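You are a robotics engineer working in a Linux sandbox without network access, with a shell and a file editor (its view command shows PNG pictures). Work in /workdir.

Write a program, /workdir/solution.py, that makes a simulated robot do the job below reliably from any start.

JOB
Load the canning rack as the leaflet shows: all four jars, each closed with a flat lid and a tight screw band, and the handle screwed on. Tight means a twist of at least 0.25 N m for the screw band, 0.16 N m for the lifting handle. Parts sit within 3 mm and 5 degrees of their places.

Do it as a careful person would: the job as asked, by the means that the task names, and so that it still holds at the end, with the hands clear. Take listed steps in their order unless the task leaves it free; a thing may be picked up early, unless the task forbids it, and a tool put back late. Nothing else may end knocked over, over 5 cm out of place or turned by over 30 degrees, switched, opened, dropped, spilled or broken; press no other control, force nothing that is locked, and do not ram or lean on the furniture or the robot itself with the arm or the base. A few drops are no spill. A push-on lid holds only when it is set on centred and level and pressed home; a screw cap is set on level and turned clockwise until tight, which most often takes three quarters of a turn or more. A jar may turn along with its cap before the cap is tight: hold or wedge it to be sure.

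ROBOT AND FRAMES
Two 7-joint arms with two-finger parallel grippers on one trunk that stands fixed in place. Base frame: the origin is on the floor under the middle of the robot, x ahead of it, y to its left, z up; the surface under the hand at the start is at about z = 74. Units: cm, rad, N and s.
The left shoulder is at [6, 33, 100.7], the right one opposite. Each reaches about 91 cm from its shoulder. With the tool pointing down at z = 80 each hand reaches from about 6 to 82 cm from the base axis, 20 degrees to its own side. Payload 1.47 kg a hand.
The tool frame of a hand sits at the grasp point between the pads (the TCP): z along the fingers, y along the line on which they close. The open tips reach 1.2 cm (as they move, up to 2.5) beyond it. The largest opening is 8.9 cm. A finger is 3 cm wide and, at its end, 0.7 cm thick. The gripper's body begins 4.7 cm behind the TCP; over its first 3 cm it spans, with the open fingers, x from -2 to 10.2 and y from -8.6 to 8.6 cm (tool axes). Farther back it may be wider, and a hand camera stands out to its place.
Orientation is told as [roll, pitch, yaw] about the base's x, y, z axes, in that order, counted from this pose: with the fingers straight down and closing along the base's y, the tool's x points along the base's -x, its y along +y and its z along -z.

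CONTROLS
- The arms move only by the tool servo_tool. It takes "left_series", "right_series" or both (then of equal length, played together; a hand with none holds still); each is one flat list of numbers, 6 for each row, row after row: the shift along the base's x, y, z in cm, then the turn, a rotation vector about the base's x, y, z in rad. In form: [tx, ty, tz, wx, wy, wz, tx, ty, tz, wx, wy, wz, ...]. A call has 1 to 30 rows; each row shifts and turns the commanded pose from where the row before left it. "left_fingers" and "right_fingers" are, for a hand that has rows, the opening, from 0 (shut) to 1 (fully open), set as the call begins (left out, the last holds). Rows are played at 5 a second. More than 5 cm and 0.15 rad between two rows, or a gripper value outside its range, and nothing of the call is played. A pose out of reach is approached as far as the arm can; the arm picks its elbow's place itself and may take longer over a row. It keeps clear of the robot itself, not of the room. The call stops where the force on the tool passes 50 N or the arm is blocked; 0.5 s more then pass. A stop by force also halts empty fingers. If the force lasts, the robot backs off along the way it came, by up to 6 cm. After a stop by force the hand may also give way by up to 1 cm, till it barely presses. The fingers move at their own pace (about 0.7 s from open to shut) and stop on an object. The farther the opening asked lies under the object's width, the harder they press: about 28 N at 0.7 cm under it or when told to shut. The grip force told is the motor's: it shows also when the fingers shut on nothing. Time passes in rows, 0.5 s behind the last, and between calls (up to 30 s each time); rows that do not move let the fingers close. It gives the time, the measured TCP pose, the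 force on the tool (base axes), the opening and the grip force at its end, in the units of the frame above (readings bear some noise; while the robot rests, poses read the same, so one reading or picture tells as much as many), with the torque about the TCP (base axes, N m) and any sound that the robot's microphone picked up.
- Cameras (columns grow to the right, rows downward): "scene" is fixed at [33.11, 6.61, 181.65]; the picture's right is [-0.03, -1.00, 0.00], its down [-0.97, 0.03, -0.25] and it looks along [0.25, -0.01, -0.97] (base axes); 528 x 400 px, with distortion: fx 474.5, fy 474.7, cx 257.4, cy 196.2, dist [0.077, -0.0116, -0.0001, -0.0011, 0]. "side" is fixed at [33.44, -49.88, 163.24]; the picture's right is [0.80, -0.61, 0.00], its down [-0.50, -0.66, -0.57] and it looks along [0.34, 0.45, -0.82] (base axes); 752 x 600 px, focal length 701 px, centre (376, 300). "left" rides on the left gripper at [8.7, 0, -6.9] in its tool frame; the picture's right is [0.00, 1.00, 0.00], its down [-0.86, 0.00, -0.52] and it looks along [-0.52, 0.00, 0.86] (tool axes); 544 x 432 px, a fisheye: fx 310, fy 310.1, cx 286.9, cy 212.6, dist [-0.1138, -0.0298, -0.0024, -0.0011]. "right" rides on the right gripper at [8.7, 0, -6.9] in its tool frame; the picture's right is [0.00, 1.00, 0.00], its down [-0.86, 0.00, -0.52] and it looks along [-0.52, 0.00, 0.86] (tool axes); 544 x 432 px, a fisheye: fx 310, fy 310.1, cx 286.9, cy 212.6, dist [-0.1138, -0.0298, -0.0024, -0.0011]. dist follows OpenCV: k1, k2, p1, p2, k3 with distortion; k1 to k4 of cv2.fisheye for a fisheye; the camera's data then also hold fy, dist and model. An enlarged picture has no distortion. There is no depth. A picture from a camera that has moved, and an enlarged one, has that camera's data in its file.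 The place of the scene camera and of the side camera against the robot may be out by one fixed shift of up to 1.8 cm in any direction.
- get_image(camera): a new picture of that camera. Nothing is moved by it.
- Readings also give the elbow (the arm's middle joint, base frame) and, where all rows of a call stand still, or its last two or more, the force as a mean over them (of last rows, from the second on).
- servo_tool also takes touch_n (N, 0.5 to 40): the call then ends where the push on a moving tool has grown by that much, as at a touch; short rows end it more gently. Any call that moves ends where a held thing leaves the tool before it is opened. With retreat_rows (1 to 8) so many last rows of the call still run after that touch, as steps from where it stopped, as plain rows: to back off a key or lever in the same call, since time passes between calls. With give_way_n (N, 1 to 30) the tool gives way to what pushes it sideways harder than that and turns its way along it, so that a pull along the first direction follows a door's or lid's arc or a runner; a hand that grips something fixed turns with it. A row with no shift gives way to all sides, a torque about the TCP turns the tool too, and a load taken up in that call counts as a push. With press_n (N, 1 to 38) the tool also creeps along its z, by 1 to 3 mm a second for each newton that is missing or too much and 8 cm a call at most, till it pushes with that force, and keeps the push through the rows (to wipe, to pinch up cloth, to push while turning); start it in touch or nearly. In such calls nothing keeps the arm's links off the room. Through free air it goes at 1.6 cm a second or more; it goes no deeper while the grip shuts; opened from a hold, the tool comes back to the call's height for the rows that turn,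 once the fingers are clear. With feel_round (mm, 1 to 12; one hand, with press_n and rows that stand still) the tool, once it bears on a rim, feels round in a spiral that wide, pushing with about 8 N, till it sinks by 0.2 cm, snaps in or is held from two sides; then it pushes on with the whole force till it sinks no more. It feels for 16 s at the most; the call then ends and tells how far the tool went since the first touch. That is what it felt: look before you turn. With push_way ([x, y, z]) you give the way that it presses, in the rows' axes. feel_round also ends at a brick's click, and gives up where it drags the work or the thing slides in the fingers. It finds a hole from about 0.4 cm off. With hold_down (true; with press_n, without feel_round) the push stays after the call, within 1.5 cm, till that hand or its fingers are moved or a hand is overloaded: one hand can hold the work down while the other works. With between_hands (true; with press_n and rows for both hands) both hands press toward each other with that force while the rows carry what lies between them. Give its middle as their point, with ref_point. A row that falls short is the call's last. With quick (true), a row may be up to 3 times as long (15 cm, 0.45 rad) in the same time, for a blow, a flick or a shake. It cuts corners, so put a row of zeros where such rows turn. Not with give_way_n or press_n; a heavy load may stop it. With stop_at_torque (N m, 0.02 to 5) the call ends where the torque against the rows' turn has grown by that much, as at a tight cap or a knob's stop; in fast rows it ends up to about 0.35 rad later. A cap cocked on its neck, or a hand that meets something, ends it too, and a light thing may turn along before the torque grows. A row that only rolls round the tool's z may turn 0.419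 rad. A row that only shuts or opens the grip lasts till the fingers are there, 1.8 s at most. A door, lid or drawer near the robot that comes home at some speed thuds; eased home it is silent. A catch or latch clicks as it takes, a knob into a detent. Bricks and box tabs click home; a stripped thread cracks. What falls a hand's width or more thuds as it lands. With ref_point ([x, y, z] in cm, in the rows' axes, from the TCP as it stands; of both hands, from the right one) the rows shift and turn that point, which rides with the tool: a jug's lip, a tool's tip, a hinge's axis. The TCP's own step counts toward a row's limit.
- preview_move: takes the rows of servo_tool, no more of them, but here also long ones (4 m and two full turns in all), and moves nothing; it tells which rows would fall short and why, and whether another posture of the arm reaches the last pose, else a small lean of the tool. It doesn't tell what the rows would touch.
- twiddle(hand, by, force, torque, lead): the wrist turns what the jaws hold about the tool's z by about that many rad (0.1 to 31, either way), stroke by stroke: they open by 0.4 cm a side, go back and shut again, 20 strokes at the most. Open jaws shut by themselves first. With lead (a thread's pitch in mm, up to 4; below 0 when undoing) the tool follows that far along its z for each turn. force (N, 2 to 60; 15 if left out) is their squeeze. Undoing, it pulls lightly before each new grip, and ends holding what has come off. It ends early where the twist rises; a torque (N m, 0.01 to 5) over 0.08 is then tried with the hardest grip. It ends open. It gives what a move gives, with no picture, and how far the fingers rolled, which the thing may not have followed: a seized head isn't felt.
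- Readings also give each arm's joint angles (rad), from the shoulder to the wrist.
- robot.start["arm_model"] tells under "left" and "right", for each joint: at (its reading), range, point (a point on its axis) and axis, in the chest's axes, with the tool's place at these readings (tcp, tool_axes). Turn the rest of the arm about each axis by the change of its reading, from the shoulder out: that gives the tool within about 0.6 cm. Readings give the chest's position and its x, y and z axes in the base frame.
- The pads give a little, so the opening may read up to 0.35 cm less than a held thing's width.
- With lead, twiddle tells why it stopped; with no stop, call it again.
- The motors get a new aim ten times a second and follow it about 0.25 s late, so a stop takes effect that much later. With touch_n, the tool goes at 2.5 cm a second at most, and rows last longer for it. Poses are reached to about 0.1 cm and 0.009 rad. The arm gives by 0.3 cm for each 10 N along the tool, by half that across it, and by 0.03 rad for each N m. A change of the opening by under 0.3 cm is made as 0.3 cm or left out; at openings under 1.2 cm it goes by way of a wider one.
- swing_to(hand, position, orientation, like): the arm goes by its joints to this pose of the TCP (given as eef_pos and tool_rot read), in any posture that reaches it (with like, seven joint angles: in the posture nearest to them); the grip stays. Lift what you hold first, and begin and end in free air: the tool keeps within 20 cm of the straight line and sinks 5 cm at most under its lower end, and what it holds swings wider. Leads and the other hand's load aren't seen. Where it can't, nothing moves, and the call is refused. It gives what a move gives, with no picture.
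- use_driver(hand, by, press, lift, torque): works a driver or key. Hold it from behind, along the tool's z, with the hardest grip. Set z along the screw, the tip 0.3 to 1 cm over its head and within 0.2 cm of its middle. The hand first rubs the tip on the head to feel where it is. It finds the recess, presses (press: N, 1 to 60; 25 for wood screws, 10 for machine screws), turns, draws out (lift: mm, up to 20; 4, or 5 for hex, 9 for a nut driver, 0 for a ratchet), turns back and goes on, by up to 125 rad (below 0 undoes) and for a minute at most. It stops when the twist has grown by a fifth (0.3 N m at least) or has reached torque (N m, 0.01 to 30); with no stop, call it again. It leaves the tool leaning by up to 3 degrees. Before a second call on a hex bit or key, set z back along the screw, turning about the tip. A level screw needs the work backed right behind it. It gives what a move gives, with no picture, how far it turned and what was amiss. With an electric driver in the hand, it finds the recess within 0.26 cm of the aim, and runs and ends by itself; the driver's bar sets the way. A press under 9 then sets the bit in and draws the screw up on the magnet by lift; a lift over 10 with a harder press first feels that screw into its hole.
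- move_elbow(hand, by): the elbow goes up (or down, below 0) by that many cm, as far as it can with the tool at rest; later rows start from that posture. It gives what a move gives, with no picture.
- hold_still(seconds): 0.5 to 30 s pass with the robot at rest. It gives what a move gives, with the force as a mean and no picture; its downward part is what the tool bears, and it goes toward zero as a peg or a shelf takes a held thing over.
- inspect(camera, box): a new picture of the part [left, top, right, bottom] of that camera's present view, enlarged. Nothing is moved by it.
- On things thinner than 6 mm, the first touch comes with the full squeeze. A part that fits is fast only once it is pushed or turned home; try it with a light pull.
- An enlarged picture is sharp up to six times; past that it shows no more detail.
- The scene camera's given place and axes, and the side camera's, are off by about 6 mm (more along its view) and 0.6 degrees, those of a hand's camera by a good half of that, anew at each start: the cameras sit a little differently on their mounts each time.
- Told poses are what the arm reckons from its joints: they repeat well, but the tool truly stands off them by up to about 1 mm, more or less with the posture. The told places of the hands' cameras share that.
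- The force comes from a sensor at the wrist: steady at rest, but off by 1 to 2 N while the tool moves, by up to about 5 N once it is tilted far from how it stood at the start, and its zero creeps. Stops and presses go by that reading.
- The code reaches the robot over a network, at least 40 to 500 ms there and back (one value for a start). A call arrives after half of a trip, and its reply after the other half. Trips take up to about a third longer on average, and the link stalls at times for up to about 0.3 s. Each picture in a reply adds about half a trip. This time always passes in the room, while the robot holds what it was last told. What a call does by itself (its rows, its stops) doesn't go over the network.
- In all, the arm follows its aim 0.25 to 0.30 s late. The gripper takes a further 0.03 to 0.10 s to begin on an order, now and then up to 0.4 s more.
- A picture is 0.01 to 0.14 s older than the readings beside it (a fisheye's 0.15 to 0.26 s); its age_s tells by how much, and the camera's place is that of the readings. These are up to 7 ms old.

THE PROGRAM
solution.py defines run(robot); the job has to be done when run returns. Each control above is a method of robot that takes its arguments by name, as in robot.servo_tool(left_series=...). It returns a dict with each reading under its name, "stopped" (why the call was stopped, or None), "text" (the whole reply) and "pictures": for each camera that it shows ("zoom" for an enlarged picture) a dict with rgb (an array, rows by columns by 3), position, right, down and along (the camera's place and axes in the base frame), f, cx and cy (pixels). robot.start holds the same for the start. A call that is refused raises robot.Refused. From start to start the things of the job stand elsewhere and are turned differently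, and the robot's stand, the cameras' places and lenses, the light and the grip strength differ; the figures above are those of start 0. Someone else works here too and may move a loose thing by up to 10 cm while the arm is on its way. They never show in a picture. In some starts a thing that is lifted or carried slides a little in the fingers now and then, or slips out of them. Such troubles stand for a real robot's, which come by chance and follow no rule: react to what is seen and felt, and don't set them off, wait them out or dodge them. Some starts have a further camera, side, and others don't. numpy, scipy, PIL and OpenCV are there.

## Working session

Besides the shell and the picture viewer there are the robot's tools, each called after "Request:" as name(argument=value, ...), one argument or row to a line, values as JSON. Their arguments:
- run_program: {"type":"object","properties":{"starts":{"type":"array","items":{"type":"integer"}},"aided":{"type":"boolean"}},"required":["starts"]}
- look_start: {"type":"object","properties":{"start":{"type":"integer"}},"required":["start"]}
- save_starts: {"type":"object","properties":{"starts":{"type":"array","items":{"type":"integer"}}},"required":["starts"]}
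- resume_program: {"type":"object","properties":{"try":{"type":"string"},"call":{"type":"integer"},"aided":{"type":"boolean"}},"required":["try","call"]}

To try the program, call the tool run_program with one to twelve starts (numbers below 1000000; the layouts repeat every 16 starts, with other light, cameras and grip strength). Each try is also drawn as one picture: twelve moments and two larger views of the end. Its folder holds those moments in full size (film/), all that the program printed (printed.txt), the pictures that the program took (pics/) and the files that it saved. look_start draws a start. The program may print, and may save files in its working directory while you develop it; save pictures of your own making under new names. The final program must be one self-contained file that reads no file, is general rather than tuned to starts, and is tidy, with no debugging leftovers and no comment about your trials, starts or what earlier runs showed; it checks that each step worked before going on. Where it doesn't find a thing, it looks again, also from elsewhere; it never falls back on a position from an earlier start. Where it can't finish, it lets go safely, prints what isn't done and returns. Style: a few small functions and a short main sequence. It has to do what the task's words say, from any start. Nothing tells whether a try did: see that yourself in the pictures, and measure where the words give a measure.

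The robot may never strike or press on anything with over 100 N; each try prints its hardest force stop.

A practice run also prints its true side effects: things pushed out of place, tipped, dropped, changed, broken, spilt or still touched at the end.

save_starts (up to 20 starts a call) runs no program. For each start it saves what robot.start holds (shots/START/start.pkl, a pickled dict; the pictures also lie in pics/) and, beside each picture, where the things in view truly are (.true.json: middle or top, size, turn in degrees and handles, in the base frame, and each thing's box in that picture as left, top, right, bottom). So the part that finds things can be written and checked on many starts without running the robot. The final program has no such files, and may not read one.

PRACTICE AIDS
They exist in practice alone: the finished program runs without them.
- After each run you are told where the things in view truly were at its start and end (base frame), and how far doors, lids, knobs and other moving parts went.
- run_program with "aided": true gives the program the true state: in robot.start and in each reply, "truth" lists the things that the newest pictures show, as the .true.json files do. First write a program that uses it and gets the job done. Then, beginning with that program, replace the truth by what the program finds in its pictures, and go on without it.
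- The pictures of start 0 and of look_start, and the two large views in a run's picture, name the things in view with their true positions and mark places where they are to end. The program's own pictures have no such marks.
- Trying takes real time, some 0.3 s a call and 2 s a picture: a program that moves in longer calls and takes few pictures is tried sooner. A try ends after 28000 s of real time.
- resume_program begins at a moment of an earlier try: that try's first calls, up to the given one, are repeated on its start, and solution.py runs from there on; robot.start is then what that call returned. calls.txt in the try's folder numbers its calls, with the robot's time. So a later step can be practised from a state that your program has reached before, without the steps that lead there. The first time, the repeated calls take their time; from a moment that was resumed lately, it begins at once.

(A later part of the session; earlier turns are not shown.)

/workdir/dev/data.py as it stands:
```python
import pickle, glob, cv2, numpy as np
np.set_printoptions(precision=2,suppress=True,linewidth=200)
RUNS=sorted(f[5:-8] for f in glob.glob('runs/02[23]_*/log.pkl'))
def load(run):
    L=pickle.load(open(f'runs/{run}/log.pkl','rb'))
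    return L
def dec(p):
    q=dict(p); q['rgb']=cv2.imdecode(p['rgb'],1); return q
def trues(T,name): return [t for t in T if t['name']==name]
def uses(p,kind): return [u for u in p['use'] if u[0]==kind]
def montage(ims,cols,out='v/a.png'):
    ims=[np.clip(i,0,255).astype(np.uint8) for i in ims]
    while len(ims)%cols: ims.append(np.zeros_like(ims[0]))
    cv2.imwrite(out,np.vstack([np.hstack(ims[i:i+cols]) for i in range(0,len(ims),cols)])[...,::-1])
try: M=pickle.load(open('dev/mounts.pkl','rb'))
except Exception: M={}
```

```bash
cd /workdir && ls && wc -l dev/main.py && cat dev/main.py | sed -n 1,420p
```

```text
dev
pics
runs
shots
solution.py
start0
v
802 dev/main.py
"""Load the canning rack: four jars, four flat lids, four screw bands, then the lifting handle."""
from collections import namedtuple

import cv2
import numpy as np
from scipy.ndimage import gaussian_filter1d, map_coordinates, maximum_filter
from scipy.optimize import least_squares
from scipy.spatial import cKDTree
from scipy.spatial.transform import Rotation as Rot

TABLE = 74.0
PEGS = TABLE + 2.0             # the lids lie on the pegs of a wooden stand
PLATE = TABLE + 0.9            # top of the rack's plate
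PITCH = 1.245                  # of the holes in that plate
JAR_TOP = PLATE + 6.6          # mouth of a jar that stands in its cup
LEAN = 0.45                    # the fingers lean outward: more reach, and the camera looks down
CAMERA = np.array([8.7, 0.0, -6.9])
MIDDLE = np.array([60.0, 0.0, TABLE])
HOME = np.diag([-1.0, 1.0, -1.0])
UP = np.array([0.0, 0.0, 1.0])
STILL = [0.0] * 6

# bite: height of the fingertips over the part's underside; wide, shut: finger openings;
# rest: height of its underside on the rack before it is screwed; over: the same just before it is lowered;
# proud: how far above its rest the lowering may end
Part = namedtuple("Part", "name width height bite wide shut rest over proud")
JAR = Part("canning jar", 5.55, 6.6, 2.9, 7.4, 0.0, PLATE, PLATE + 2.8, 0.8)
LID = Part("flat lid", 4.45, 0.4, -0.55, 6.0, 4.15, JAR_TOP - 0.2, JAR_TOP + 1.4, 0.9)
BAND = Part("screw band", 5.3, 1.4, 0.2, 6.8, 0.0, JAR_TOP - 0.5, JAR_TOP + 1.6, 0.4)
HANDLE = Part("lifting handle", 2.95, 13.3, 10.4, 4.8, 0.0, PLATE + 0.45, PLATE + 2.6, 0.4)

# face: radii between which the top has the part's tint; rings: radii of its edges; least: score that counts;
# top, held: circles (see fit_circles) seen from above, and in the fingers; slide: how far it may slip in them
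Look = namedtuple("Look", "face rings least top held slide")
LOOKS = {
    JAR: Look((0, 1.6), (1.9,), 0.6, [(1.9, 6.6, 0)], [(1.95, 6.6, 1), (2.05, 5.72, -1)], 0.3),
    LID: Look((1.0, 2.2), (1.87, 2.28), 0.58, [(1.87, 0.4, 0)], [(1.87, 0.4, 0), (2.23, 0.3, 0)], 0.0),
    BAND: Look((2.05, 2.55), (1.92, 2.66), 0.55, [(1.92, 1.4, 0), (2.66, 1.4, 0)],
               [(1.92, 1.35, 0), (2.7, 1.3, -1), (2.7, 0, 1)], 0.3),
    HANDLE: Look((0, 1.2), (1.4,), 0.62, [(1.4, 13.3, 0)], [(1.9, 0.2, 0), (1.1, 0.4, 1)], 0.0),
}


class Trouble(Exception):
    """A step did not work."""


# ---------------------------------------------------------------- geometry

def turn(axis, angle):
    return Rot.from_rotvec(np.asarray(axis, float) * angle).as_matrix()


def way(heading):
    return np.array([np.cos(heading), np.sin(heading), 0.0])


def bearing(v):
    return np.arctan2(v[1], v[0])


def apart(a, b):
    return np.hypot(a[0] - b[0], a[1] - b[1])


def at(p, z):
    return np.array([p[0], p[1], z], float)


def line_distance(p, a, b):
    """Distance on the table from the point p to the stretch from a to b."""
    p, stretch = (p - a)[:2], (b - a)[:2]
    return apart(p, stretch * np.clip(p @ stretch / max(stretch @ stretch, 1e-9), 0, 1))


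def attitude(heading, lean):
    """Tool axes with the camera toward the heading and the fingers leaning that way."""
    return turn(UP, heading) @ turn([0, 1, 0], -lean) @ np.diag([1.0, -1.0, -1.0])


def grasp_pose(part, base, heading, lean=LEAN):
    """Tool pose that puts the low corners of the fingertips beside an upright part."""
    tip = np.interp(part.width, [3, 4.5, 5.4, 7], [2.45, 2.33, 2.2, 1.85])
    ahead = 1.5 * np.cos(lean) - tip * np.sin(lean) - 0.4
    z = max(base[2] + part.bite, TABLE + 0.15) + tip * np.cos(lean) + 1.5 * np.sin(lean)
    return at(base, z) + ahead * way(heading), attitude(heading, lean)


def rod_poses(knob, foot, outward):
    """Tool poses on the lying handle: first the one from which it can be stood up, then far-reaching ones."""
    heading = bearing(knob - foot)
    along = heading if np.cos(heading - outward) > 0 else heading + np.pi
    middle = (knob + foot) / 2 - 1.5 * way(along)
    grips = [(knob - 4.2 * way(heading), attitude(heading, -LEAN))]
    grips += [(middle, turn(way(outward - np.pi / 2), lean) @ attitude(along, 0)) for lean in (0.0, 0.15, 0.3)]
    grips += [(middle, attitude(along, lean)) for lean in (0.5, 0.8)]
    poses = []
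    for point, R in grips:
        tips = -2.45 * R[2, 2] + 1.5 * abs(R[2, 0]) + 2.2 * abs(R[2, 1])
        poses.append((at(point, TABLE + 1.7) + R[:, 2] * (tips - 1.35) / R[2, 2], R))
    return poses


# ---------------------------------------------------------------- seeing

class View:
    """A picture and its camera, put right by the small shift and turn of the camera's mount."""

    def __init__(self, picture, mount=STILL):
        axes = np.array([picture["right"], picture["down"], picture["along"]], float)
        self.picture = picture
        self.position = picture["position"] + np.array(mount[:3]) @ axes
        self.axes = Rot.from_rotvec(mount[3:]).as_matrix().T @ axes

    def project(self, points):
        lens = self.picture
        x, y, z = np.moveaxis((points - self.position) @ self.axes.T, -1, 0)
        k, off = lens.get("dist", [0] * 5), np.hypot(x, y) + 1e-9
        if lens.get("model") == "fisheye":
            angle = np.arctan2(off, z)
            scale = angle * np.polyval([*k[3::-1], 1], np.minimum(angle, 1.2) ** 2) / off
            u, v = x * scale, y * scale
        else:
            u, v = x / z, y / z
            r2 = np.minimum(u * u + v * v, 2)
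            scale = np.polyval([k[4], k[1], k[0], 1], r2)
            u, v = (u * scale + 2 * k[2] * u * v + k[3] * (r2 + 2 * u * u),
                    v * scale + 2 * k[3] * u * v + k[2] * (r2 + 2 * v * v))
        return np.stack([lens["f"] * u + lens["cx"], lens.get("fy", lens["f"]) * v + lens["cy"]], -1)

    def colours(self, points):
        """The colours seen at a two-dimensional array of points, scaled so that the table is a middle grey."""
        rgb = self.picture["rgb"]
        sample = rgb[::8, ::8].reshape(-1, 3)
        grey = np.median(sample[sample.min(-1) > 0.5 * np.percentile(sample, 70)], axis=0)
        seen = cv2.remap(rgb, np.float32(self.project(points)), None, cv2.INTER_CUBIC, borderValue=grey.tolist())
        return np.float32(seen * (128 / grey))

    def light(self, points):
        return np.log(self.colours(points).mean(-1) + 10)


def level_grid(centre, half, step):
    """Points of a level square round the centre, rows along x and columns along y."""
    count = round(half / step)
    i, j = np.mgrid[-count:count + 1, -count:count + 1] * step
    return centre + np.stack([i, j, 0 * i], -1)


def peaks(score, grid, spacing, least):
    """Places of the local maxima of a score over a grid, the best first."""
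    tops = (score == maximum_filter(score, spacing)) & (score > least)
    tops[[0, -1]] = tops[:, [0, -1]] = False
    i, j = np.nonzero(tops)
    places, values, step = grid[i, j], score[i, j], grid[1, 0, 0] - grid[0, 0, 0]
    for axis, (di, dj) in enumerate(np.eye(2, dtype=int)):
        before, after = score[i - di, j - dj], score[i + di, j + dj]
        places[:, axis] += step * (after - before) / (2 * (2 * values - before - after) + 1e-9)
    return places[np.argsort(-values)]


def ring_mean(image, inner, outer, step):
    """For each pixel, the mean of the image between two distances from it."""
    distance = np.linalg.norm(level_grid(np.zeros(3), outer, step), axis=-1)
    ring = np.float32((distance >= inner) & (distance <= outer))
    return cv2.filter2D(np.float32(image), -1, ring / ring.sum(), borderType=cv2.BORDER_CONSTANT)


def roundness(colours, radius):
    """For each pixel, how well the edges at that many pixels from it run round it (-1 to 1)."""
    image = cv2.GaussianBlur(np.sqrt(colours), (0, 0), 1.0)
    slope = sum(unit * part for unit, part in zip((1, 1j), np.gradient(image, axis=(0, 1))))
    field = (slope ** 2).sum(-1) / ((abs(slope) ** 2).sum(-1) + 0.02)
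    i, j = np.mgrid[-int(radius) - 2:int(radius) + 3, -int(radius) - 2:int(radius) + 3]
    ring = np.maximum(1.2 - abs(np.hypot(i, j) - radius), 0)
    kernel = ring * np.exp(2j * np.arctan2(j, i)) / ring.sum()
    return sum(cv2.filter2D(np.float32(f(field)), -1, f(kernel), borderType=cv2.BORDER_CONSTANT)
               for f in (np.real, np.imag))


def tint(colours, part):
    """Where a picture has the colour of that kind of part: jam red, gold, steel grey or black."""
    red, green, blue = np.moveaxis(colours, -1, 0)
    if part is JAR:
        return red - green > 0.38 * (red + 10)
    if part is BAND:
        return (green - blue > 0.34 * (green + 10)) & (red > green)
    if part is LID:
        return (red - blue < 0.2 * (red + 10)) & (green > 30)
    return (colours.max(-1) < 45) & (red - blue < 10)


def spots(view, part, centre, half, least, step=0.1):
    """Undersides of the upright parts of one kind that rest at the centre's height, the clearest first."""
    grid = level_grid(centre + part.height * UP, half + 3, step)
    colours = view.colours(grid)
    share = ring_mean(tint(colours, part), *LOOKS[part].face, step)
    edges = np.mean([roundness(colours, radius / step) for radius in LOOKS[part].rings], axis=0)
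    return list(peaks(edges + np.minimum(share - 0.85, 0), grid, round(4 / step), least) - part.height * UP)


def fit_circles(view, circles, base, slide=0.0):
    """Refine a part's place by its circles; returns the place and how clear the circles are there.

    A circle is a radius, a height and the half that is seen: the near one (1), the far one (-1) or both (0).
    """
    facing = bearing(view.position - base)
    rims = np.array([[*way(angle + facing), *(radius * way(angle + facing) + height * UP)]
                     for radius, height, half in circles
                     for angle in np.arange(0, 2 * np.pi, 0.1 / radius) if half * np.cos(angle) >= 0])
    normals, offsets, place, stiff = rims[:, :3], rims[:, 3:], np.array(base, float), 0.3 / (slide + 1e-6)
    for width in (0.16, 0.12, 0.1, 0.08, 0.08, 0.08, 0.08, 0.08):
        span = np.linspace(-2.5, 2.5, 21) * width
        profiles = np.sqrt(view.colours(place + offsets[:, None] + span[:, None] * normals[:, None]))
        energy = (np.gradient(profiles, span, axis=1) ** 2).sum(-1) * np.exp(-(span / width) ** 2 / 2)
        weight = np.sqrt(energy.mean(1) / (energy.mean(1) + 10))
        misses = 1.3 * (energy @ span) / (energy.sum(1) + 1e-6)
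        rays = place + offsets - view.position
        effect = np.c_[normals[:, :2], -(rays * normals).sum(1) / rays[:, 2]]
        place += np.linalg.lstsq(np.r_[effect * weight[:, None], [stiff * UP]],
                                 np.r_[misses * weight, stiff * (base[2] - place[2])], rcond=None)[0]
    return place, weight.mean()


def held_place(view, part, guess):
    """Where the underside of the part in the fingers is; it may have slid along them."""
    look, along = LOOKS[part], way(bearing(view.position - guess))
    fits = [fit_circles(view, look.held, guess + shift * along, look.slide) for shift in np.linspace(-0.75, 0.75, 7)]
    return max(fits, key=lambda fit: fit[1] - 0.03 * apart(fit[0], guess))[0]


def lid_level(view, place):
    """The height of a loose lid: on its peg if the stand's wood shows round it, else on the table."""
    ring = np.array([[radius * way(angle) for angle in np.arange(0, 6.2, 0.1)] for radius in (2.8, 3.1, 3.4)])
    return PEGS if tint(view.colours(at(place, PEGS - 1) + ring), LID).mean() < 0.62 else TABLE


def lying_handles(view, centre, half):
    """Dark knobs with a straight, bright rod on them, the clearest first: each knob's middle and the foot's end."""
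    grid = level_grid(at(centre, TABLE + 1.6), half, 0.15)
    dark = np.clip((75 - view.colours(grid).max(-1)) / 30, 0, 1)
    blobs = ring_mean(dark, 0, 1.7, 0.15) - 2 * ring_mean(dark, 2.5, 3.2, 0.15)
    headings = np.arange(0, 2 * np.pi, 0.02)
    fan = np.multiply.outer(np.exp(1j * headings), np.linspace(2.6, 8.4, 20)[:, None] + 1j * np.linspace(-1.6, 1.6, 33))
    strips = np.stack([fan.real, fan.imag, 0 * fan.real], -1).reshape(len(fan), -1, 3)
    found = []
    for knob in peaks(cv2.GaussianBlur(blobs, (0, 0), 1.5), grid, 21, 0.48):
        light = view.light(knob + strips).reshape(fan.shape)
        middle, left, right = light[..., 11:22], light[..., :1], light[..., -1:]
        contrast = (abs(middle - (left + right) / 2) - abs(left - right) / 2).mean(-1) * (middle.mean(-1) > 3.8)
        rod = np.percentile(contrast, 30, axis=1)
        edges = abs(np.median(np.gradient(light, axis=2), axis=1))
        sharp = gaussian_filter1d(np.sqrt(edges[:, 9:16].mean(1) * edges[:, 17:24].mean(1)), 2, mode="wrap")
        if rod.max() > 0.1:
            near = np.cos(headings - headings[rod.argmax()]) > 0.98
            found.append((knob, knob + 11.8 * way(headings[np.argmax(sharp * near)])))
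    return found


def clutter(view):
    """Points of the table at which the picture shows the edge of something."""
    grid = level_grid(MIDDLE, 62, 0.4)
    return grid[np.hypot(*np.gradient(cv2.GaussianBlur(view.light(grid), (0, 0), 1))) > 0.04][:, :2]


def rack_outline(view):
    """The middle of the rack's round plate, or None."""
    grid = level_grid(at(MIDDLE, PLATE), 50, 0.25)
    return next(iter(peaks(roundness(view.colours(grid), 10.15 / 0.25), grid, 41, 0.46)), None)


def hole_grid(view, guess, trust=0.0):
    """Match the rack's grid of holes: its middle and turn, the holes' steps in the grid and their places."""
    grid = level_grid(at(guess, PLATE), 21, 0.06)
    hole = cv2.GaussianBlur(np.float32(np.hypot(*np.mgrid[-8:9, -8:9]) > 3.7), (0, 0), 0.9)
    holes = peaks(np.pad(cv2.matchTemplate(view.light(grid), hole, cv2.TM_CCOEFF_NORMED), 8), grid, 9, 0.85)
    z = holes @ [1, 1j, 0]
    pitches = PITCH * np.outer(np.linspace(0.92, 1.08, 13), np.exp(1j * np.arange(0, np.pi / 2, 0.01)))
    turned = z / pitches.reshape(-1, 1)
    waves = np.array([np.exp(2j * np.pi * f(turned)).sum(-1) for f in (np.real, np.imag)])
    best = np.argmax(abs(waves).sum(0))
    steps = turned[best] - np.angle(waves[:, best]) @ [1, 1j] / (2 * np.pi)
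    good = abs(steps - np.round(steps)) < 0.2
    if good.sum() < 15:
        return None
    steps, z = np.round(steps[good]), z[good]
    pitch = np.vdot(steps - steps.mean(), z - z.mean()) / (len(z) * steps.var())
    # the middle is the node that has the plate's edge round it and no holes on it or beyond that edge
    nodes = np.round(np.median(steps.real) + 1j * np.median(steps.imag)) + [1, 1j] @ np.mgrid[-7:8, -7:8].reshape(2, -1)
    middles = z.mean() + pitch * (nodes - steps.mean())
    pixels = [(f(middles) - grid[0, 0, k]) / 0.12 for k, f in enumerate((np.real, np.imag))]
    score = map_coordinates(roundness(view.colours(grid[::2, ::2]), 8.15 * abs(pitch) / 0.12), pixels, order=1)
    score -= 0.05 * (abs(abs(steps - nodes[:, None]) - 4) > 3.4).sum(-1)
    score += trust * (abs(middles - complex(*guess[:2])) < 0.5)
    second, node = np.argsort(score)[-2:]
    if score[node] < score[second] + 0.08:
        return None
    return np.array([middles[node].real, middles[node].imag, PLATE]), np.angle(pitch), steps - nodes[node], holes[good]


def camera_mount(pictures, guess):
    """Work out how a hand's camera sits on its mount from views of the rack's holes; None if they don't agree."""
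    grids = [hole_grid(View(picture), guess) for picture in pictures]
    if any(grid is None or apart(grid[0], grids[0][0]) > 2.5 for grid in grids):
        return None
    middle, yaw = grids[0][:2]
    # unknowns: the rack's place and turn, the mount, and the arm's own small error in each picture
    spread = np.r_[9, 9, 1, 0.25, 0.25, 0.4, [0.004] * 3, ([0.05] * 3 + [0.0015] * 3) * len(pictures)]

    def misfit(scaled):
        errors, x = [scaled], scaled * spread
        for picture, (_, own_yaw, steps, holes), sag in zip(pictures, grids, x[9:].reshape(-1, 6)):
            z = PITCH * steps * np.exp(1j * (yaw + x[2] + np.pi / 2 * np.round((own_yaw - yaw) * 2 / np.pi)))
            model = middle + np.c_[x[0] + z.real, x[1] + z.imag, 0 * z.real]
            pixels = View(picture, x[3:9] + sag).project(model) - View(picture).project(holes)
            errors.append(np.arcsinh(pixels.ravel() / 0.3))
        return np.concatenate(errors)
    return (least_squares(misfit, 0 * spread).x * spread)[3:9]


# ---------------------------------------------------------------- one arm

class Hand:
    def __init__(self, robot, name):
        self.robot, self.name = robot, name
        self.side = 1 if name == "left" else -1
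        self.shoulder = np.add(robot.start["chest position"], robot.start["arm_model"][name]["point"][1])
        self.mount = np.zeros(6)
        self.parked = False
        self.read(robot.start)

    def read(self, reply):
        def reading(key):
            return np.array(reply[f"{self.name}_{key}"])
        self.p, self.R = reading("eef_pos"), Rot.from_euler("xyz", reading("tool_rot")).as_matrix() @ HOME
        self.gap, self.gripping = float(reading("finger_gap")), reading("grip_force") > 5
        self.torque, self.roll = reading("wrist_torque"), self.side * reading("joint angles")[6]
        self.stopped = reply["stopped"]

    def point(self, hold):
        """Base coordinates of a point given in the tool frame."""
        return self.p + self.R @ hold

    def outward(self, p):
        return bearing(np.subtract(p[:2], self.shoulder[:2]))

    def reaches(self, p, R):
        """True if the wrist stays short of the stretched arm's length."""
        arm = p - 24.7 * R[:, 2] - self.shoulder
        along = arm @ R[:, 2]
        return np.hypot(along, np.linalg.norm(arm - along * R[:, 2]) - 7.6) < 64.2

    def lean_for(self, part, *bases):
        """The least lean at which the hand can grip the part at all these places, or None."""
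        for lean in (LEAN, 0.55, 0.65, 0.8):
            poses = [grasp_pose(part, base, self.outward(base), lean) for base in bases]
            if all(self.reaches(p + rise * UP, R) for p, R in poses for rise in (0, 4)):
                return lean
        return None

    def play(self, rows, gap=None, **how):
        """Run rows; True if nothing stopped them."""
        if gap is not None:
            how[self.name + "_fingers"] = min(float(gap) / 8.9, 1.0)
        for first in range(0, len(rows), 30):
            how[self.name + "_series"] = np.ravel(rows[first:first + 30]).astype(float).tolist()
            self.read(self.robot.servo_tool(**how))
            if self.stopped:
                break
        return not self.stopped

    def move(self, *poses, step=4.0, **how):
        rows, p, R = [], self.p, self.R
        for p1, R1 in poses:
            row = np.r_[p1 - p, Rot.from_matrix(R1 @ R.T).as_rotvec()]
            count = int(np.ceil(max(np.linalg.norm(row[:3]) / step, np.linalg.norm(row[3:]) / 0.14, 1e-6)))
            rows += [row / count] * count
            p, R = p1, R1
        return self.play(rows + [STILL], **how)

    def swing(self, p, R):
        """Go to a pose in a posture whose wrist is not wound up."""
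        roll = (bearing(R[:, 0]) - self.outward(p) + np.pi) % (2 * np.pi) - np.pi
        like = np.array([-self.side * self.outward(p), 0.1, 0.0, 1.9, 0.0, 1.0, self.side * roll])
        self.read(self.robot.swing_to(hand=self.name, position=p.tolist(), like=like.tolist(),
                                      orientation=Rot.from_matrix(R @ HOME).as_euler("xyz").tolist()))

    def lower(self, depth):
        """Go down gently, till a touch."""
        self.play([[0, 0, -0.2, 0, 0, 0]] * int(np.ceil(max(depth, 0.2) / 0.2)), touch_n=3)

    def press(self, rows, force, **how):
        return self.play(rows, press_n=force, push_way=[0, 0, -1], **how)

    def close_on(self, above, p, R, shut, width):
        """Come down to a pose and shut the fingers; True if they hold something of that width."""
        self.move((at(p, above), R))
        return self.move((p, R), step=0.5, touch_n=8) and self.play([STILL], gap=shut) and self.holds(width)

    def holds(self, width):
        return self.gripping and abs(self.gap - width) < 0.4

    def let_go(self, width):
        self.play([STILL] * 3 + [[0, 0, 1.5, 0, 0, 0]] * 2, gap=max(width + 1.3, self.gap + 0.8 * self.gripping))

    def look(self):
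        return View(self.robot.get_image(camera=self.name)["pictures"][self.name], self.mount)


# ---------------------------------------------------------------- the job

class Job:
    def __init__(self, robot):
        self.robot = robot
        self.hands = Hand(robot, "left"), Hand(robot, "right")
        self.floor = TABLE + 13.5          # height at which an empty hand clears everything
        self.rack, self.yaw, self.clutter = None, 0.0, None
        self.loose = {part: [] for part in LOOKS}
        self.fitted = {part: [] for part in LOOKS}
```

```bash
cd /workdir && cat dev/main.py | sed -n 420,900p
```

```text
    # ---- getting about

    def nearest_hand(self, p):
        return min(self.hands, key=lambda hand: apart(hand.shoulder, p))

    def place_of(self, part, cup):
        offset = 0 if part is HANDLE else 6.55 * way(self.yaw + np.pi / 4 + cup * np.pi / 2)
        return at(self.rack + offset, part.rest)

    def in_the_open(self, p):
        return apart(p, self.rack) > 11.5 and p[0] > 24 and abs(p[1]) < 60 and apart(p, self.nearest_hand(p).shoulder) < 93

    def park(self, hand):
        if hand.parked:
            return
        if hand.p[2] < TABLE + 22:
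            back = hand.p - 6 * way(hand.outward(hand.p)) * (apart(hand.p, hand.shoulder) > 50)
            hand.move((at(hand.p, max(hand.p[2], self.floor)), hand.R), (at(back, TABLE + 25), hand.R))
        hand.swing(np.array([42.0, 48.0 * hand.side, TABLE + 32]), attitude(0.3 * hand.side, LEAN))
        hand.parked = True

    def make_room(self, hand):
        self.park(self.hands[hand is self.hands[0]])
        hand.parked = False

    def travel(self, hand, p, R, gap):
        """Take the empty hand to a pose, over everything on the table."""
        self.make_room(hand)
        if not hand.move((at(hand.p, max(hand.p[2], self.floor)), hand.R), (p, R), gap=gap):
            raise Trouble(f"the {hand.name} hand's way was blocked")

    def look_down(self, hand, point, gap, heading=None, lean=LEAN, rise=0.0):
        """A view from straight above the point."""
        R = attitude(hand.outward(point) if heading is None else heading, lean)
        self.travel(hand, at(point - R @ CAMERA, self.floor + rise), R, gap)
        return hand.look()

    # ---- finding things

    def outlooks(self):
        """Ever new views of the table: from the fixed cameras, then from the hands, and all that once more."""
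        for _ in range(2):
            for camera in [name for name in ("scene", "side") if name in self.robot.start["pictures"]]:
                for hand in self.hands:
                    self.park(hand)
                view = View(self.robot.get_image(camera=camera)["pictures"][camera])
                rack = rack_outline(view)
                if rack is not None and self.rack is not None and apart(rack, self.rack) < 4:
                    view.position += self.rack - rack
                if camera == "scene":
                    self.clutter = cKDTree(clutter(view))
                yield view
            for point in [62, -20], [62, 20], [56, 44], [56, -44], [42, -10]:
                yield self.look_down(self.nearest_hand(point), at(point, TABLE), 8.9, 0.0, 0.55, 17)

    def calibrate(self, hand):
        """Learn how the hand's camera sits from three views of the rack; True if that worked."""
        out = hand.outward(self.rack)
        point = self.rack - max(apart(self.rack, hand.shoulder) - 68, 3) * way(out)
        pictures = [self.look_down(hand, point + 4 * offset * way(out + np.pi / 2), 8.9, out + offset, rise=1).picture
                    for offset in (-0.9, 0.0, 0.9)]
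        mount = camera_mount(pictures, self.rack)
        if mount is not None:
            hand.mount = mount
        return mount is not None and self.find_rack(View(pictures[1], mount))

    def survey(self):
        """Find the rack, set up both hands' cameras on it and find the loose parts."""
        for view in self.outlooks():
            self.rack = rack_outline(view)
            if self.rack is not None and all(self.calibrate(hand) for hand in self.hands):
                break
        else:
            raise Trouble("the rack was not found")
        for part in JAR, LID, BAND:
            self.loose[part] = self.search(part, self.outlooks())

    def search(self, part, views):
        """Rough places of the loose parts of one kind, from the first of the views that shows any."""
        for view in views:
            places = spots(view, part, at(MIDDLE, PEGS if part is LID else TABLE), 60, LOOKS[part].least, 0.15)
            if part is HANDLE:
                places = [(knob + foot) / 2 for knob, foot in lying_handles(view, MIDDLE, 62)] + places
            places = [p for p in places if self.in_the_open(p)]
            if places:
                return places[:4]
        raise Trouble(f"no {part.name} was found")

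    def find_rack(self, view, trust=0.0):
        grid = hole_grid(view, self.rack, trust)
        if grid is not None:
            self.rack = grid[0]
            self.yaw += (grid[1] - self.yaw + np.pi / 4) % (np.pi / 2) - np.pi / 4
        return grid is not None

    def find(self, view, part, guess):
        """The exact place of a part that is on the rack at the guess, or on the table near it; or None."""
        if self.in_the_open(guess):
            others = [p for p in self.loose[part] if apart(p, guess) > 0]
            places = [p for p in spots(view, part, guess, 12, LOOKS[part].least)
                      if self.in_the_open(p) and all(apart(p, other) > 2.5 for other in others)]
            places = [at(p, lid_level(view, p)) if part is LID else p for p in places]
        else:
            places = [p for p in spots(view, part, guess, 3, 0.42) if apart(p, guess) < 2.5]
        if not places:
            return None
        return fit_circles(view, LOOKS[part].top, min(places, key=lambda p: apart(p, guess)))[0]

    def find_on_rack(self, hand, part, cup, heading=None, lean=LEAN):
        """Look at a part's place on the rack, from higher up if need be; returns where the part is, or None."""
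        for rise in 0, 5:
            view = self.look_down(hand, self.place_of(part, cup), part.wide, heading, lean, rise)
            if self.find_rack(view) or rise:
                seen = self.find(view, part, self.place_of(part, cup))
                if seen is not None:
                    return seen
        return None

    def free_spot(self, start, giver, taker):
        """A clear place on the table that both hands reach with ease."""
        grid = np.mgrid[36:77:2.0, -44:45:2.0].reshape(2, -1).T

        def distance(p):
            return np.linalg.norm(grid - p[:2], axis=1)
        room = [self.clutter.query(grid)[0] + 2, distance(self.rack) - 11]
        room += [distance(p) - 1 for things in self.loose.values() for p in things]
        strain = [9 - np.min(room, axis=0), distance(taker.shoulder) - 74,
                  distance(giver.shoulder) - 74, 52 - distance(giver.shoulder)]
        return at(grid[np.argmin(distance(start) + 30 * np.maximum(strain, 0).sum(axis=0))], TABLE)

    # ---- picking and placing upright parts

    def heading_for(self, hand, part, base, lean):
        """The heading near outward that keeps the fingers off the neighbours."""
        others = [(p, kind.width / 2) for kind, things in self.loose.items() for p in things
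                  if p is not base and p[2] + kind.height > base[2] + part.bite]

        def merit(offset):
            p, R = grasp_pose(part, base, hand.outward(base) + offset, lean)
            fingers = [p + side * R[:, 1] * (part.wide / 2 + 0.6) for side in (1, -1)]
            room = min([apart(finger, q) - radius for finger in fingers for q, radius in others] + [3.0])
            return room - 0.3 * abs(offset) - 9 * (not hand.reaches(p + 2 * UP, R))
        return hand.outward(base) + max(np.arange(-0.75, 0.8, 0.25), key=merit)

    def grip(self, hand, part, base, heading, lean=LEAN):
        """Close on an upright part that was just looked at; True if it is held."""
        if hand.close_on(base[2] + part.height + 3.6, *grasp_pose(part, base, heading, lean), part.shut, part.width):
            return True
        hand.let_go(part.width)
        return False

    def pick(self, hand, part, base, lean):
        """Take a loose part, or correct its place in the list; returns its underside in the tool frame, or None."""
        heading = self.heading_for(hand, part, base, lean)
        seen = self.find(self.look_down(hand, base, part.wide, heading, lean), part, base)
        self.loose[part] = [p for p in self.loose[part] if p is not base]
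        if seen is not None:
            if apart(seen, base) < 2.5 and self.grip(hand, part, seen, heading, lean):
                return hand.R.T @ (seen - hand.p) * [1, 0, 1]
            self.loose[part].append(seen)
        return None

    def carry(self, hand, part, hold, goal, R):
        """Bring the held part's underside to the goal, as low as the jars on the way allow."""
        start = hand.point(hold)
        jars = self.loose[JAR] + [self.place_of(JAR, cup) for cup in self.fitted[JAR]]
        clear = len(jars) + (part is JAR) == 4 and all(line_distance(p, start, goal) > 7.5 for p in jars)
        z = max(TABLE + 3.7 if clear else JAR_TOP + 1.6, goal[2], start[2] + 1)
        lift = hand.p + (z - start[2]) * UP
        hand.move((lift, hand.R), (at(goal, z) - R @ hold, R), (goal - R @ hold, R), step=3.0)
        return not hand.stopped and hand.holds(part.width)

    def set_down(self, hand, part, hold, lean, taker):
        """Put the held part on a free place from which the taker can fetch it."""
        spot = self.free_spot(hand.p, hand, taker)
        self.carry(hand, part, hold, spot + 1.5 * UP, attitude(hand.outward(spot), lean))
        if hand.holds(part.width):
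            hand.lower(hand.point(hold)[2] - TABLE + 0.7)
        self.loose[part].append(at(hand.point(hold), TABLE))
        hand.let_go(part.width)

    def seat(self, hand, part, cup, hold, lean):
        """Line the held part up with its place by sight and lower it; True if it went home."""
        heading, under = hand.outward(self.place_of(part, cup)), {LID: JAR, BAND: LID}.get(part)
        R, aside = attitude(heading, lean), -5.8 * way(heading) * bool(under)
        for _ in range(4):
            expected = self.place_of(part, cup)
            if not self.carry(hand, part, hold, at(expected, part.over) + aside, R):
                break
            view = hand.look()
            self.find_rack(view, 0.2)
            goal = self.find(view, under, self.place_of(under, cup)) if under else self.place_of(part, cup)
            if goal is None or apart(goal, expected) > 2:
                continue
            hold[:] = hand.R.T @ (held_place(view, part, hand.point(hold)) - hand.p)
            hand.move((at(goal, part.over) - R @ hold, R), step=2.0)
            hand.lower(part.over - part.rest + 0.5)
            if hand.point(hold)[2] > part.rest + part.proud and part is not LID:
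                hand.press([STILL] * 5, 6, feel_round=3)
            if hand.point(hold)[2] < part.rest + part.proud:
                return True
        return False

    def place(self, hand, part, cup, hold, lean):
        """Put the held part on the rack and look at it there; True if it sits as it should."""
        if not self.seat(hand, part, cup, hold, lean) and hand.holds(part.width):
            self.set_down(hand, part, hold, lean, hand)
            self.find_rack(self.look_down(hand, self.place_of(part, cup), part.wide, lean=lean))
            return False
        hand.let_go(part.width)
        seen = self.find_on_rack(hand, part, cup, lean=lean)
        if seen is not None and apart(seen, self.place_of(part, cup)) < 0.5:
            return True
        self.loose[part] = [] if seen is None else self.loose[part] + [seen]
        return False

    def install(self, part, cup):
        """Fetch one part, by way of the other hand if need be, and put it in its place."""
        views = self.outlooks()
        for _ in range(14):
            if not self.loose[part]:
                self.loose[part] = [self.stand_handle(views)] if part is HANDLE else self.search(part, views)
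            goal = self.place_of(part, cup)
            base = min(self.loose[part], key=lambda p: apart(p, goal))
            able = [hand for hand in self.hands if hand.lean_for(part, base, goal)]
            hand = min(able, key=lambda h: max(apart(h.shoulder, base), apart(h.shoulder, goal)),
                       default=self.nearest_hand(base))
            lean = hand.lean_for(part, base, goal if able else base) or 0.95
            hold = self.pick(hand, part, base, lean)
            if hold is not None and not able:
                self.set_down(hand, part, hold, lean, self.nearest_hand(goal))
            elif hold is not None and self.place(hand, part, cup, hold, lean):
                self.fitted[part].append(cup)
                return
        raise Trouble(f"a {part.name} could not be put in its place")

    # ---- the lying handle

    def stand_handle(self, views):
        """Find the handle and work on it till it stands on its foot; returns where it stands."""
        self.floor, places = TABLE + 19, []
        for _ in range(14):
            places = places or self.search(HANDLE, views)
            place = at(places.pop(0), TABLE)
            view = self.look_down(self.nearest_hand(place), place, 8.9, rise=4)
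            standing = self.find(view, HANDLE, place)
            if standing is not None:
                return standing
            lying = [ends for ends in lying_handles(view, place, 18) if self.in_the_open(ends[0])]
            if lying:
                places = [self.lift_handle(*lying[0])]
        raise Trouble("the lifting handle could not be stood up")

    def lift_handle(self, knob, foot):
        """Take the handle by its rod and stand it up, or bring it nearer if it is too far; returns its new place."""
        hand = self.nearest_hand(knob)
        self.make_room(hand)
        poses = rod_poses(knob, foot, hand.outward((knob + foot) / 2))
        reached = [hand.reaches(p, R) and hand.reaches(p + 5 * UP, R) for p, R in poses[:-1]] + [True]
        p, R = poses[reached.index(True)]
        hand.swing(at(p - 3 * way(hand.outward(p)), TABLE + 22), R)
        hand.move((at(p, TABLE + 14), R), gap=3.0)
        if hand.close_on(p[2] + 4, p, R, 0.0, 1.0):
            if reached[0]:
                spot = self.stand_up(hand, foot)
                if spot is not None:
                    return spot
            else:
                shift = (56 - apart(knob, hand.shoulder)) * way(hand.outward(knob))
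                hand.move((p + 2.5 * UP, R), (p + 2.5 * UP + shift, R), (p + UP + shift, R), step=3.0)
                hand.lower(1.4)
        place = hand.p
        hand.let_go(1.7)
        self.park(hand)
        return place

    def stand_up(self, hand, foot):
        """Turn the held handle upright and leave it on a free place; returns that place, or None if it was lost."""
        spot = self.free_spot(hand.p, hand, self.nearest_hand(self.rack))
        hold, out = hand.R.T @ (at(foot, TABLE + 1.9) - hand.p), hand.outward(spot)
        high, upright = at(hand.p, TABLE + 13), attitude(out, np.pi / 2 - LEAN + 0.03)
        hand.move((high, hand.R), (high, attitude(hand.outward(hand.p) + hand.roll / 2, -LEAN)),
                  (at(spot, high[2]), attitude(out, -LEAN)), (spot + 2.5 * UP - upright @ hold, upright), step=3.0)
        if not hand.holds(1.0):
            return None
        hand.lower(4.0)
        hand.play([STILL], gap=5.5)
        back = hand.p - 7 * way(out) + 2 * UP
        hand.move((back, upright), (at(back, TABLE + 20), attitude(out, LEAN)), step=2.0)
        return spot

    # ---- screwing

    def regrip(self, hand, part, cup, offset):
        """Grip a part on its thread, turned back from outward by the offset; returns where it is."""
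        for _ in range(3):
            heading = hand.outward(self.place_of(part, cup)) + offset
            seen = self.find_on_rack(hand, part, cup, heading)
            if seen is not None and self.grip(hand, part, at(seen, part.rest - 0.55), heading):
                return seen
        raise Trouble(f"the {part.name} could not be gripped on its thread")

    def run_down(self, hand, part, cup, turns, limit):
        """Screw a part on in strokes as long as the reach allows, by that many turns or till it resists."""
        while turns > 0:
            base = self.place_of(part, cup)
            half = next((half for half in (1.4, 1.2, 1.0, 0.8, 0.6) if all(
                hand.reaches(*grasp_pose(part, base + UP, hand.outward(base) + end)) for end in (half, -half))), 0.45)
            self.regrip(hand, part, cup, half)
            count = int(np.ceil(2 * half / 0.14))
            free = hand.press([STILL] * 2 + [[0, 0, 0, 0, 0, -2 * half / count]] * count, 9,
                              give_way_n=2, stop_at_torque=limit)
            hand.let_go(part.width)
            turns = turns - half / np.pi if free else 0

    def twist(self, hand, part, cup, aim, tilt):
        """Twist a part home in small steps, up to the aim; returns the highest twist felt.

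        A jar would spin in its cup, so it is tipped by the tilt, which wedges it there, and set straight afterwards.
        """
        base = self.place_of(part, cup)
        across = way(hand.outward(base) + np.pi / 2)
        toward = across if across @ (base - self.rack) > 0 else -across
        hinge = np.cross(UP, toward)
        # the zero of the torque depends on the tool's attitude
        self.travel(hand, at(base, self.floor + 2), turn(hinge, tilt) @ attitude(hand.outward(base) + 0.1, LEAN), part.wide)
        hand.play([STILL] * 3)
        zero, twists = hand.torque, [0.0]
        pivot = at(self.regrip(hand, part, cup, 0.25), PLATE + 1.0) + 2.65 * toward
        hand.press([STILL] * 3 + [np.r_[0, 0, 0, hinge * tilt / 7]] * 7, 9, ref_point=(pivot - hand.p).tolist())
        while len(twists) < 9 and max(twists) < aim and not hand.stopped:
            more = 0.005 * (0 < tilt < 0.33)
            tilt += 2 * more
            axis = turn(hinge, tilt) @ UP
            hand.press([np.r_[more * np.cross(hinge, hand.p - pivot), more * hinge - 0.035 * axis]] * 2 + [STILL] * 2, 9)
            twists.append((hand.torque - zero) @ axis)
        hand.press([np.r_[0, 0, 0, -hinge * tilt / 6]] * 6 + [STILL] * 2, 5, ref_point=(pivot - hand.p).tolist())
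        hand.let_go(part.width)
        return max(twists)

    def tighten(self, part, cup, turns, tight, tilt=0.0):
        """Screw a part on till it bears more than the twist that counts as tight, and see that it sits straight."""
        hand = self.nearest_hand(self.place_of(part, cup))
        for margin in np.linspace(0.07, 0.03, 6):
            self.run_down(hand, part, cup, turns, tight)
            if self.twist(hand, part, cup, tight + 0.11, tilt) > tight + margin:
                seen = self.find_on_rack(hand, part, cup)
                if seen is not None and apart(seen, self.place_of(part, cup)) < 0.5:
                    return
        raise Trouble(f"the {part.name} did not end tight and straight")

    def withdraw(self):
        """Set down whatever is still held and take both hands away."""
        for hand in self.hands:
            if hand.gripping:
                hand.lower(hand.p[2] - TABLE - 3)
                hand.let_go(hand.gap)
            self.park(hand)


def load_rack(job):
    job.survey()
    jars = np.mean(job.loose[JAR], axis=0)
    cups = sorted(range(4), key=lambda cup: -apart(job.place_of(JAR, cup), jars))
    for part in JAR, LID:
        for cup in cups:
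            job.install(part, cup)
    for cup in cups:
        job.install(BAND, cup)
        job.tighten(BAND, cup, turns=1.35, tight=0.25, tilt=0.28)
    job.install(HANDLE, 0)
    job.tighten(HANDLE, 0, turns=6, tight=0.16)


def run(robot):
    job = Job(robot)
    try:
        load_rack(job)
    except (Trouble, robot.Refused) as trouble:
        missing = [f"{(1 if part is HANDLE else 4) - len(cups)} x {part.name}" for part, cups in job.fitted.items()]
        print(f"Not done: {trouble}. Not yet on the rack: {', '.join(missing)}.")
    job.withdraw()
```

```bash
cd /workdir && cat dev/wrap.py; cat dev/summ.py; cat dev/pre.py; cat dev/show.py
```

```text
# ================= development wrapper
import pickle, traceback
np.set_printoptions(precision=2, suppress=True, linewidth=200)
LOG = open('trace.txt', 'w')
class Spy:
    def __init__(s, robot):
        s.r = robot; s.start = dict(robot.start); s.Refused = robot.Refused; s.n = 0; s.log = []; s.state = dict(robot.start); s.truth = None
    def __getattr__(s, name):
        def f(**k):
            r = getattr(s.r, name)(**k); s.n += 1; s.state.update(r)
            h = k.get('hand') or ('left' if 'left_series' in k else 'right')
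            if name != 'get_image':
                g = lambda x: np.array(r[h + '_' + x])
                print('      .', s.n, name[:5], h[0], [a for a in k if a not in ('left_series', 'right_series', 'push_way', 'hand', 'position', 'like', 'orientation')], g('eef_pos'), g('tool_rot'), 'F', g('ft_force'), 'T', g('wrist_torque'), g('finger_gap'), g('grip_force'), (r['stopped'] or '')[:60], file=LOG)
            for line in r['text'].split('\n'):
                if any(x in line for x in ('reach', 'heard', 'sound', 'thud', 'click', 'crack', 'left the tool', 'blocked', 'passed', 'joint limit')):
                    print('   !!', s.n, name, line[:200], file=LOG)
            for p in r.get('pictures', {}).values():
                s.truth = r.get('truth')
                q = dict(p, truth=s.truth, n=s.n, cam=k.get('camera'), rgb=cv2.imencode('.png', p['rgb'])[1], mount=[h.mount for h in s.job.hands if h.name == k.get('camera')], rack=s.job.rack)
                s.log.append(q); print('      pic', len(s.log) - 1, s.n, k.get('camera'), file=LOG)
            return r
        return f
SPY = [None]
def short(a):
    if isinstance(a, Part): return a.name.split()[-1].upper()
    if isinstance(a, Hand): return a.name
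    if isinstance(a, (View, Job)) or hasattr(a, '__next__'): return ''
    if isinstance(a, (list, tuple)): return '[' + ' '.join(short(x) for x in a) + ']'
    if isinstance(a, float): return f'{a:.3f}'
    return str(a)
def error(name, a, r):
    T = SPY[0].truth
    if not T or r is None: return ''
    if name in ('find', 'held_place'):
        part = [x for x in a if isinstance(x, Part)][0]
        c = [np.array(t['centre']) - UP * part.height / 2 for t in T if t['name'] == part.name]
        return 'err ' + str(min((r - x for x in c), key=np.linalg.norm)) if c else 'err none'
    if name == 'find_rack':
        c = [t for t in T if t['name'] == 'canning rack']
        return 'err %s %.1f' % ((a[0].rack - c[0]['centre'])[:2], (np.degrees(a[0].yaw) - c[0]['yaw'] + 45) % 90 - 45) if c else ''
    return ''
def traced(f, name):
    def g(*a, **k):
        if name in ('install', 'tighten', 'stand_handle', 'lift_handle', 'set_down'): print('>>', SPY[0].n, name, *map(short, a), file=LOG)
        r = f(*a, **k); print('  =', SPY[0].n, name, *map(short, a), '->', short(r), error(name, a, r), file=LOG); LOG.flush(); return r
    return g
for name in 'calibrate search find_rack find pick seat place twist lift_handle stand_up stand_handle install tighten set_down grip free_spot'.split():
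    setattr(Job, name, traced(getattr(Job, name), name))
held_place = traced(held_place, 'held_place')
def session(robot, body):
    spy = SPY[0] = Spy(robot); job = spy.job = Job(spy)
    try:
        body(job); print('DONE', spy.n); print('DONE', file=LOG)
    except Exception as e:
        print('FAILED', spy.n, repr(e)[:200]); print('FAILED', traceback.format_exc(), file=LOG)
    try:
        job.withdraw(); r = spy.get_image(camera='scene')
        for t in r.get('truth') or []: print('END', t, file=LOG)
    finally:
        pickle.dump(spy.log, open('log.pkl', 'wb')); LOG.close()
def run(robot): session(robot, load_rack)
import sys,glob,re,ast,numpy as np
for d in sorted(glob.glob(f'runs/{sys.argv[1]}_*'),key=lambda d:int(d.split('start')[1])):
    T=open(d+'/trace.txt').read(); L=T.split('\n')
    tw=[re.search(r'-> (\S+)',l).group(1)[1:4] for l in L if re.match(r'  = \d+ twist',l)]
    ev=[]
    last=''
    for l in L:
        if l.startswith('>>'):
            w=l.split()
            if w[2]=='install': last=w[3][0]+w[4]
            if w[2] in('set_down','lift_handle'): ev.append(w[2][:4]+':'+last)
        if '!!' in l:
            k=[x for x in ('left the tool','reach','thud','click','crack','blocked','passed','joint limit','heard') if x in l]
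            ev.append(f"{k[0].split()[0].upper() if k else '?'}@{l.split()[1]}:{last}")
        if 'feel_round' in l: ev.append('feel:'+last)
        if re.match(r'  = \d+ (grip|place|calibrate).*False',l) or re.match(r'  = \d+ find .*-> None',l): ev.append('no'+l.split()[2]+'@'+l.split()[1]+':'+last)
    E=[ast.literal_eval(l[4:]) for l in L if l.startswith('END')]
    s=''
    if E:
        g=lambda n:[t for t in E if t['name']==n]
        rk=g('canning rack')[0]; c=np.array(rk['centre'][:2]); y=np.radians(rk['yaw'])
        cups=[c+6.55*np.array([np.cos(y+np.pi/4+k*np.pi/2),np.sin(y+np.pi/4+k*np.pi/2)]) for k in range(4)]
        for n,z,pl in (('canning jar',78.2,cups),('flat lid',81.5,cups),('screw band',81.2,cups),('lifting handle',81.6,[c])):
            ts=g(n); e=max([min(np.linalg.norm(np.array(t['centre'][:2])-q) for q in pl) for t in ts]+[0]); dz=max([abs(t['centre'][2]-z) for t in ts]+[0]); ti=max([t['tilt'] for t in ts]+[0])
            s+=f" {len(ts)}:{e:.2f}"+(f" dz{dz:.1f}" if dz>.05 else '')+(f" t{ti}" if ti else '')
    print(d[5:],'DONE' if '\nDONE' in T else 'FAILED',s,'|',*tw,'|',*ev)
import sys,time; sys.path.insert(0,'dev')
from data import *
_src=open('dev/main.py').read()
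_src=_src.replace("    if score[node] < score[second]","    hole_grid.info=(len(holes),good.sum(),score[node],score[second],np.sort(abs(steps-nodes[node]))[-2:])\n    if score[node] < score[second]")
exec(_src)
P={p.name:p for p in (JAR,LID,BAND,HANDLE)}
def vw(p): return View(dec(p),p['mount'][0] if p.get('mount') else STILL)
import sys, pickle, cv2, numpy as np
run, cols, sc = sys.argv[1], int(sys.argv[2]), float(sys.argv[3]); idx=[int(a) for a in sys.argv[4:]]
L=pickle.load(open(f'runs/{run}/log.pkl','rb'))
W,H=int(544*sc),int(432*sc); ims=[]
for i in idx:
    im=cv2.imdecode(L[i]['rgb'],1)[...,::-1]; k=min(W/im.shape[1],H/im.shape[0]); im=cv2.resize(im,None,fx=k,fy=k,interpolation=cv2.INTER_AREA if k<1 else cv2.INTER_CUBIC)
    c=np.zeros((H,W,3),np.uint8); c[:im.shape[0],:im.shape[1]]=im[:H,:W]; cv2.putText(c,str(i),(3,14),0,.5,(0,255,255),1); ims.append(c)
while len(ims)%cols: ims.append(np.zeros_like(ims[0]))
cv2.imwrite('v/a.png',np.vstack([np.hstack(ims[i:i+cols]) for i in range(0,len(ims),cols)]))
```

```bash
cd /workdir && awk '/>> .* install HANDLE/{f=1} f' runs/028_start12/trace.txt | cut -c1-230 | head -90
```

```text
(no output)
```

```bash
cd /workdir && awk '/>> .* install HANDLE/{f=1} f' runs/028_start14/trace.txt | cut -c1-230 | head -50
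```

```text
(no output)
```

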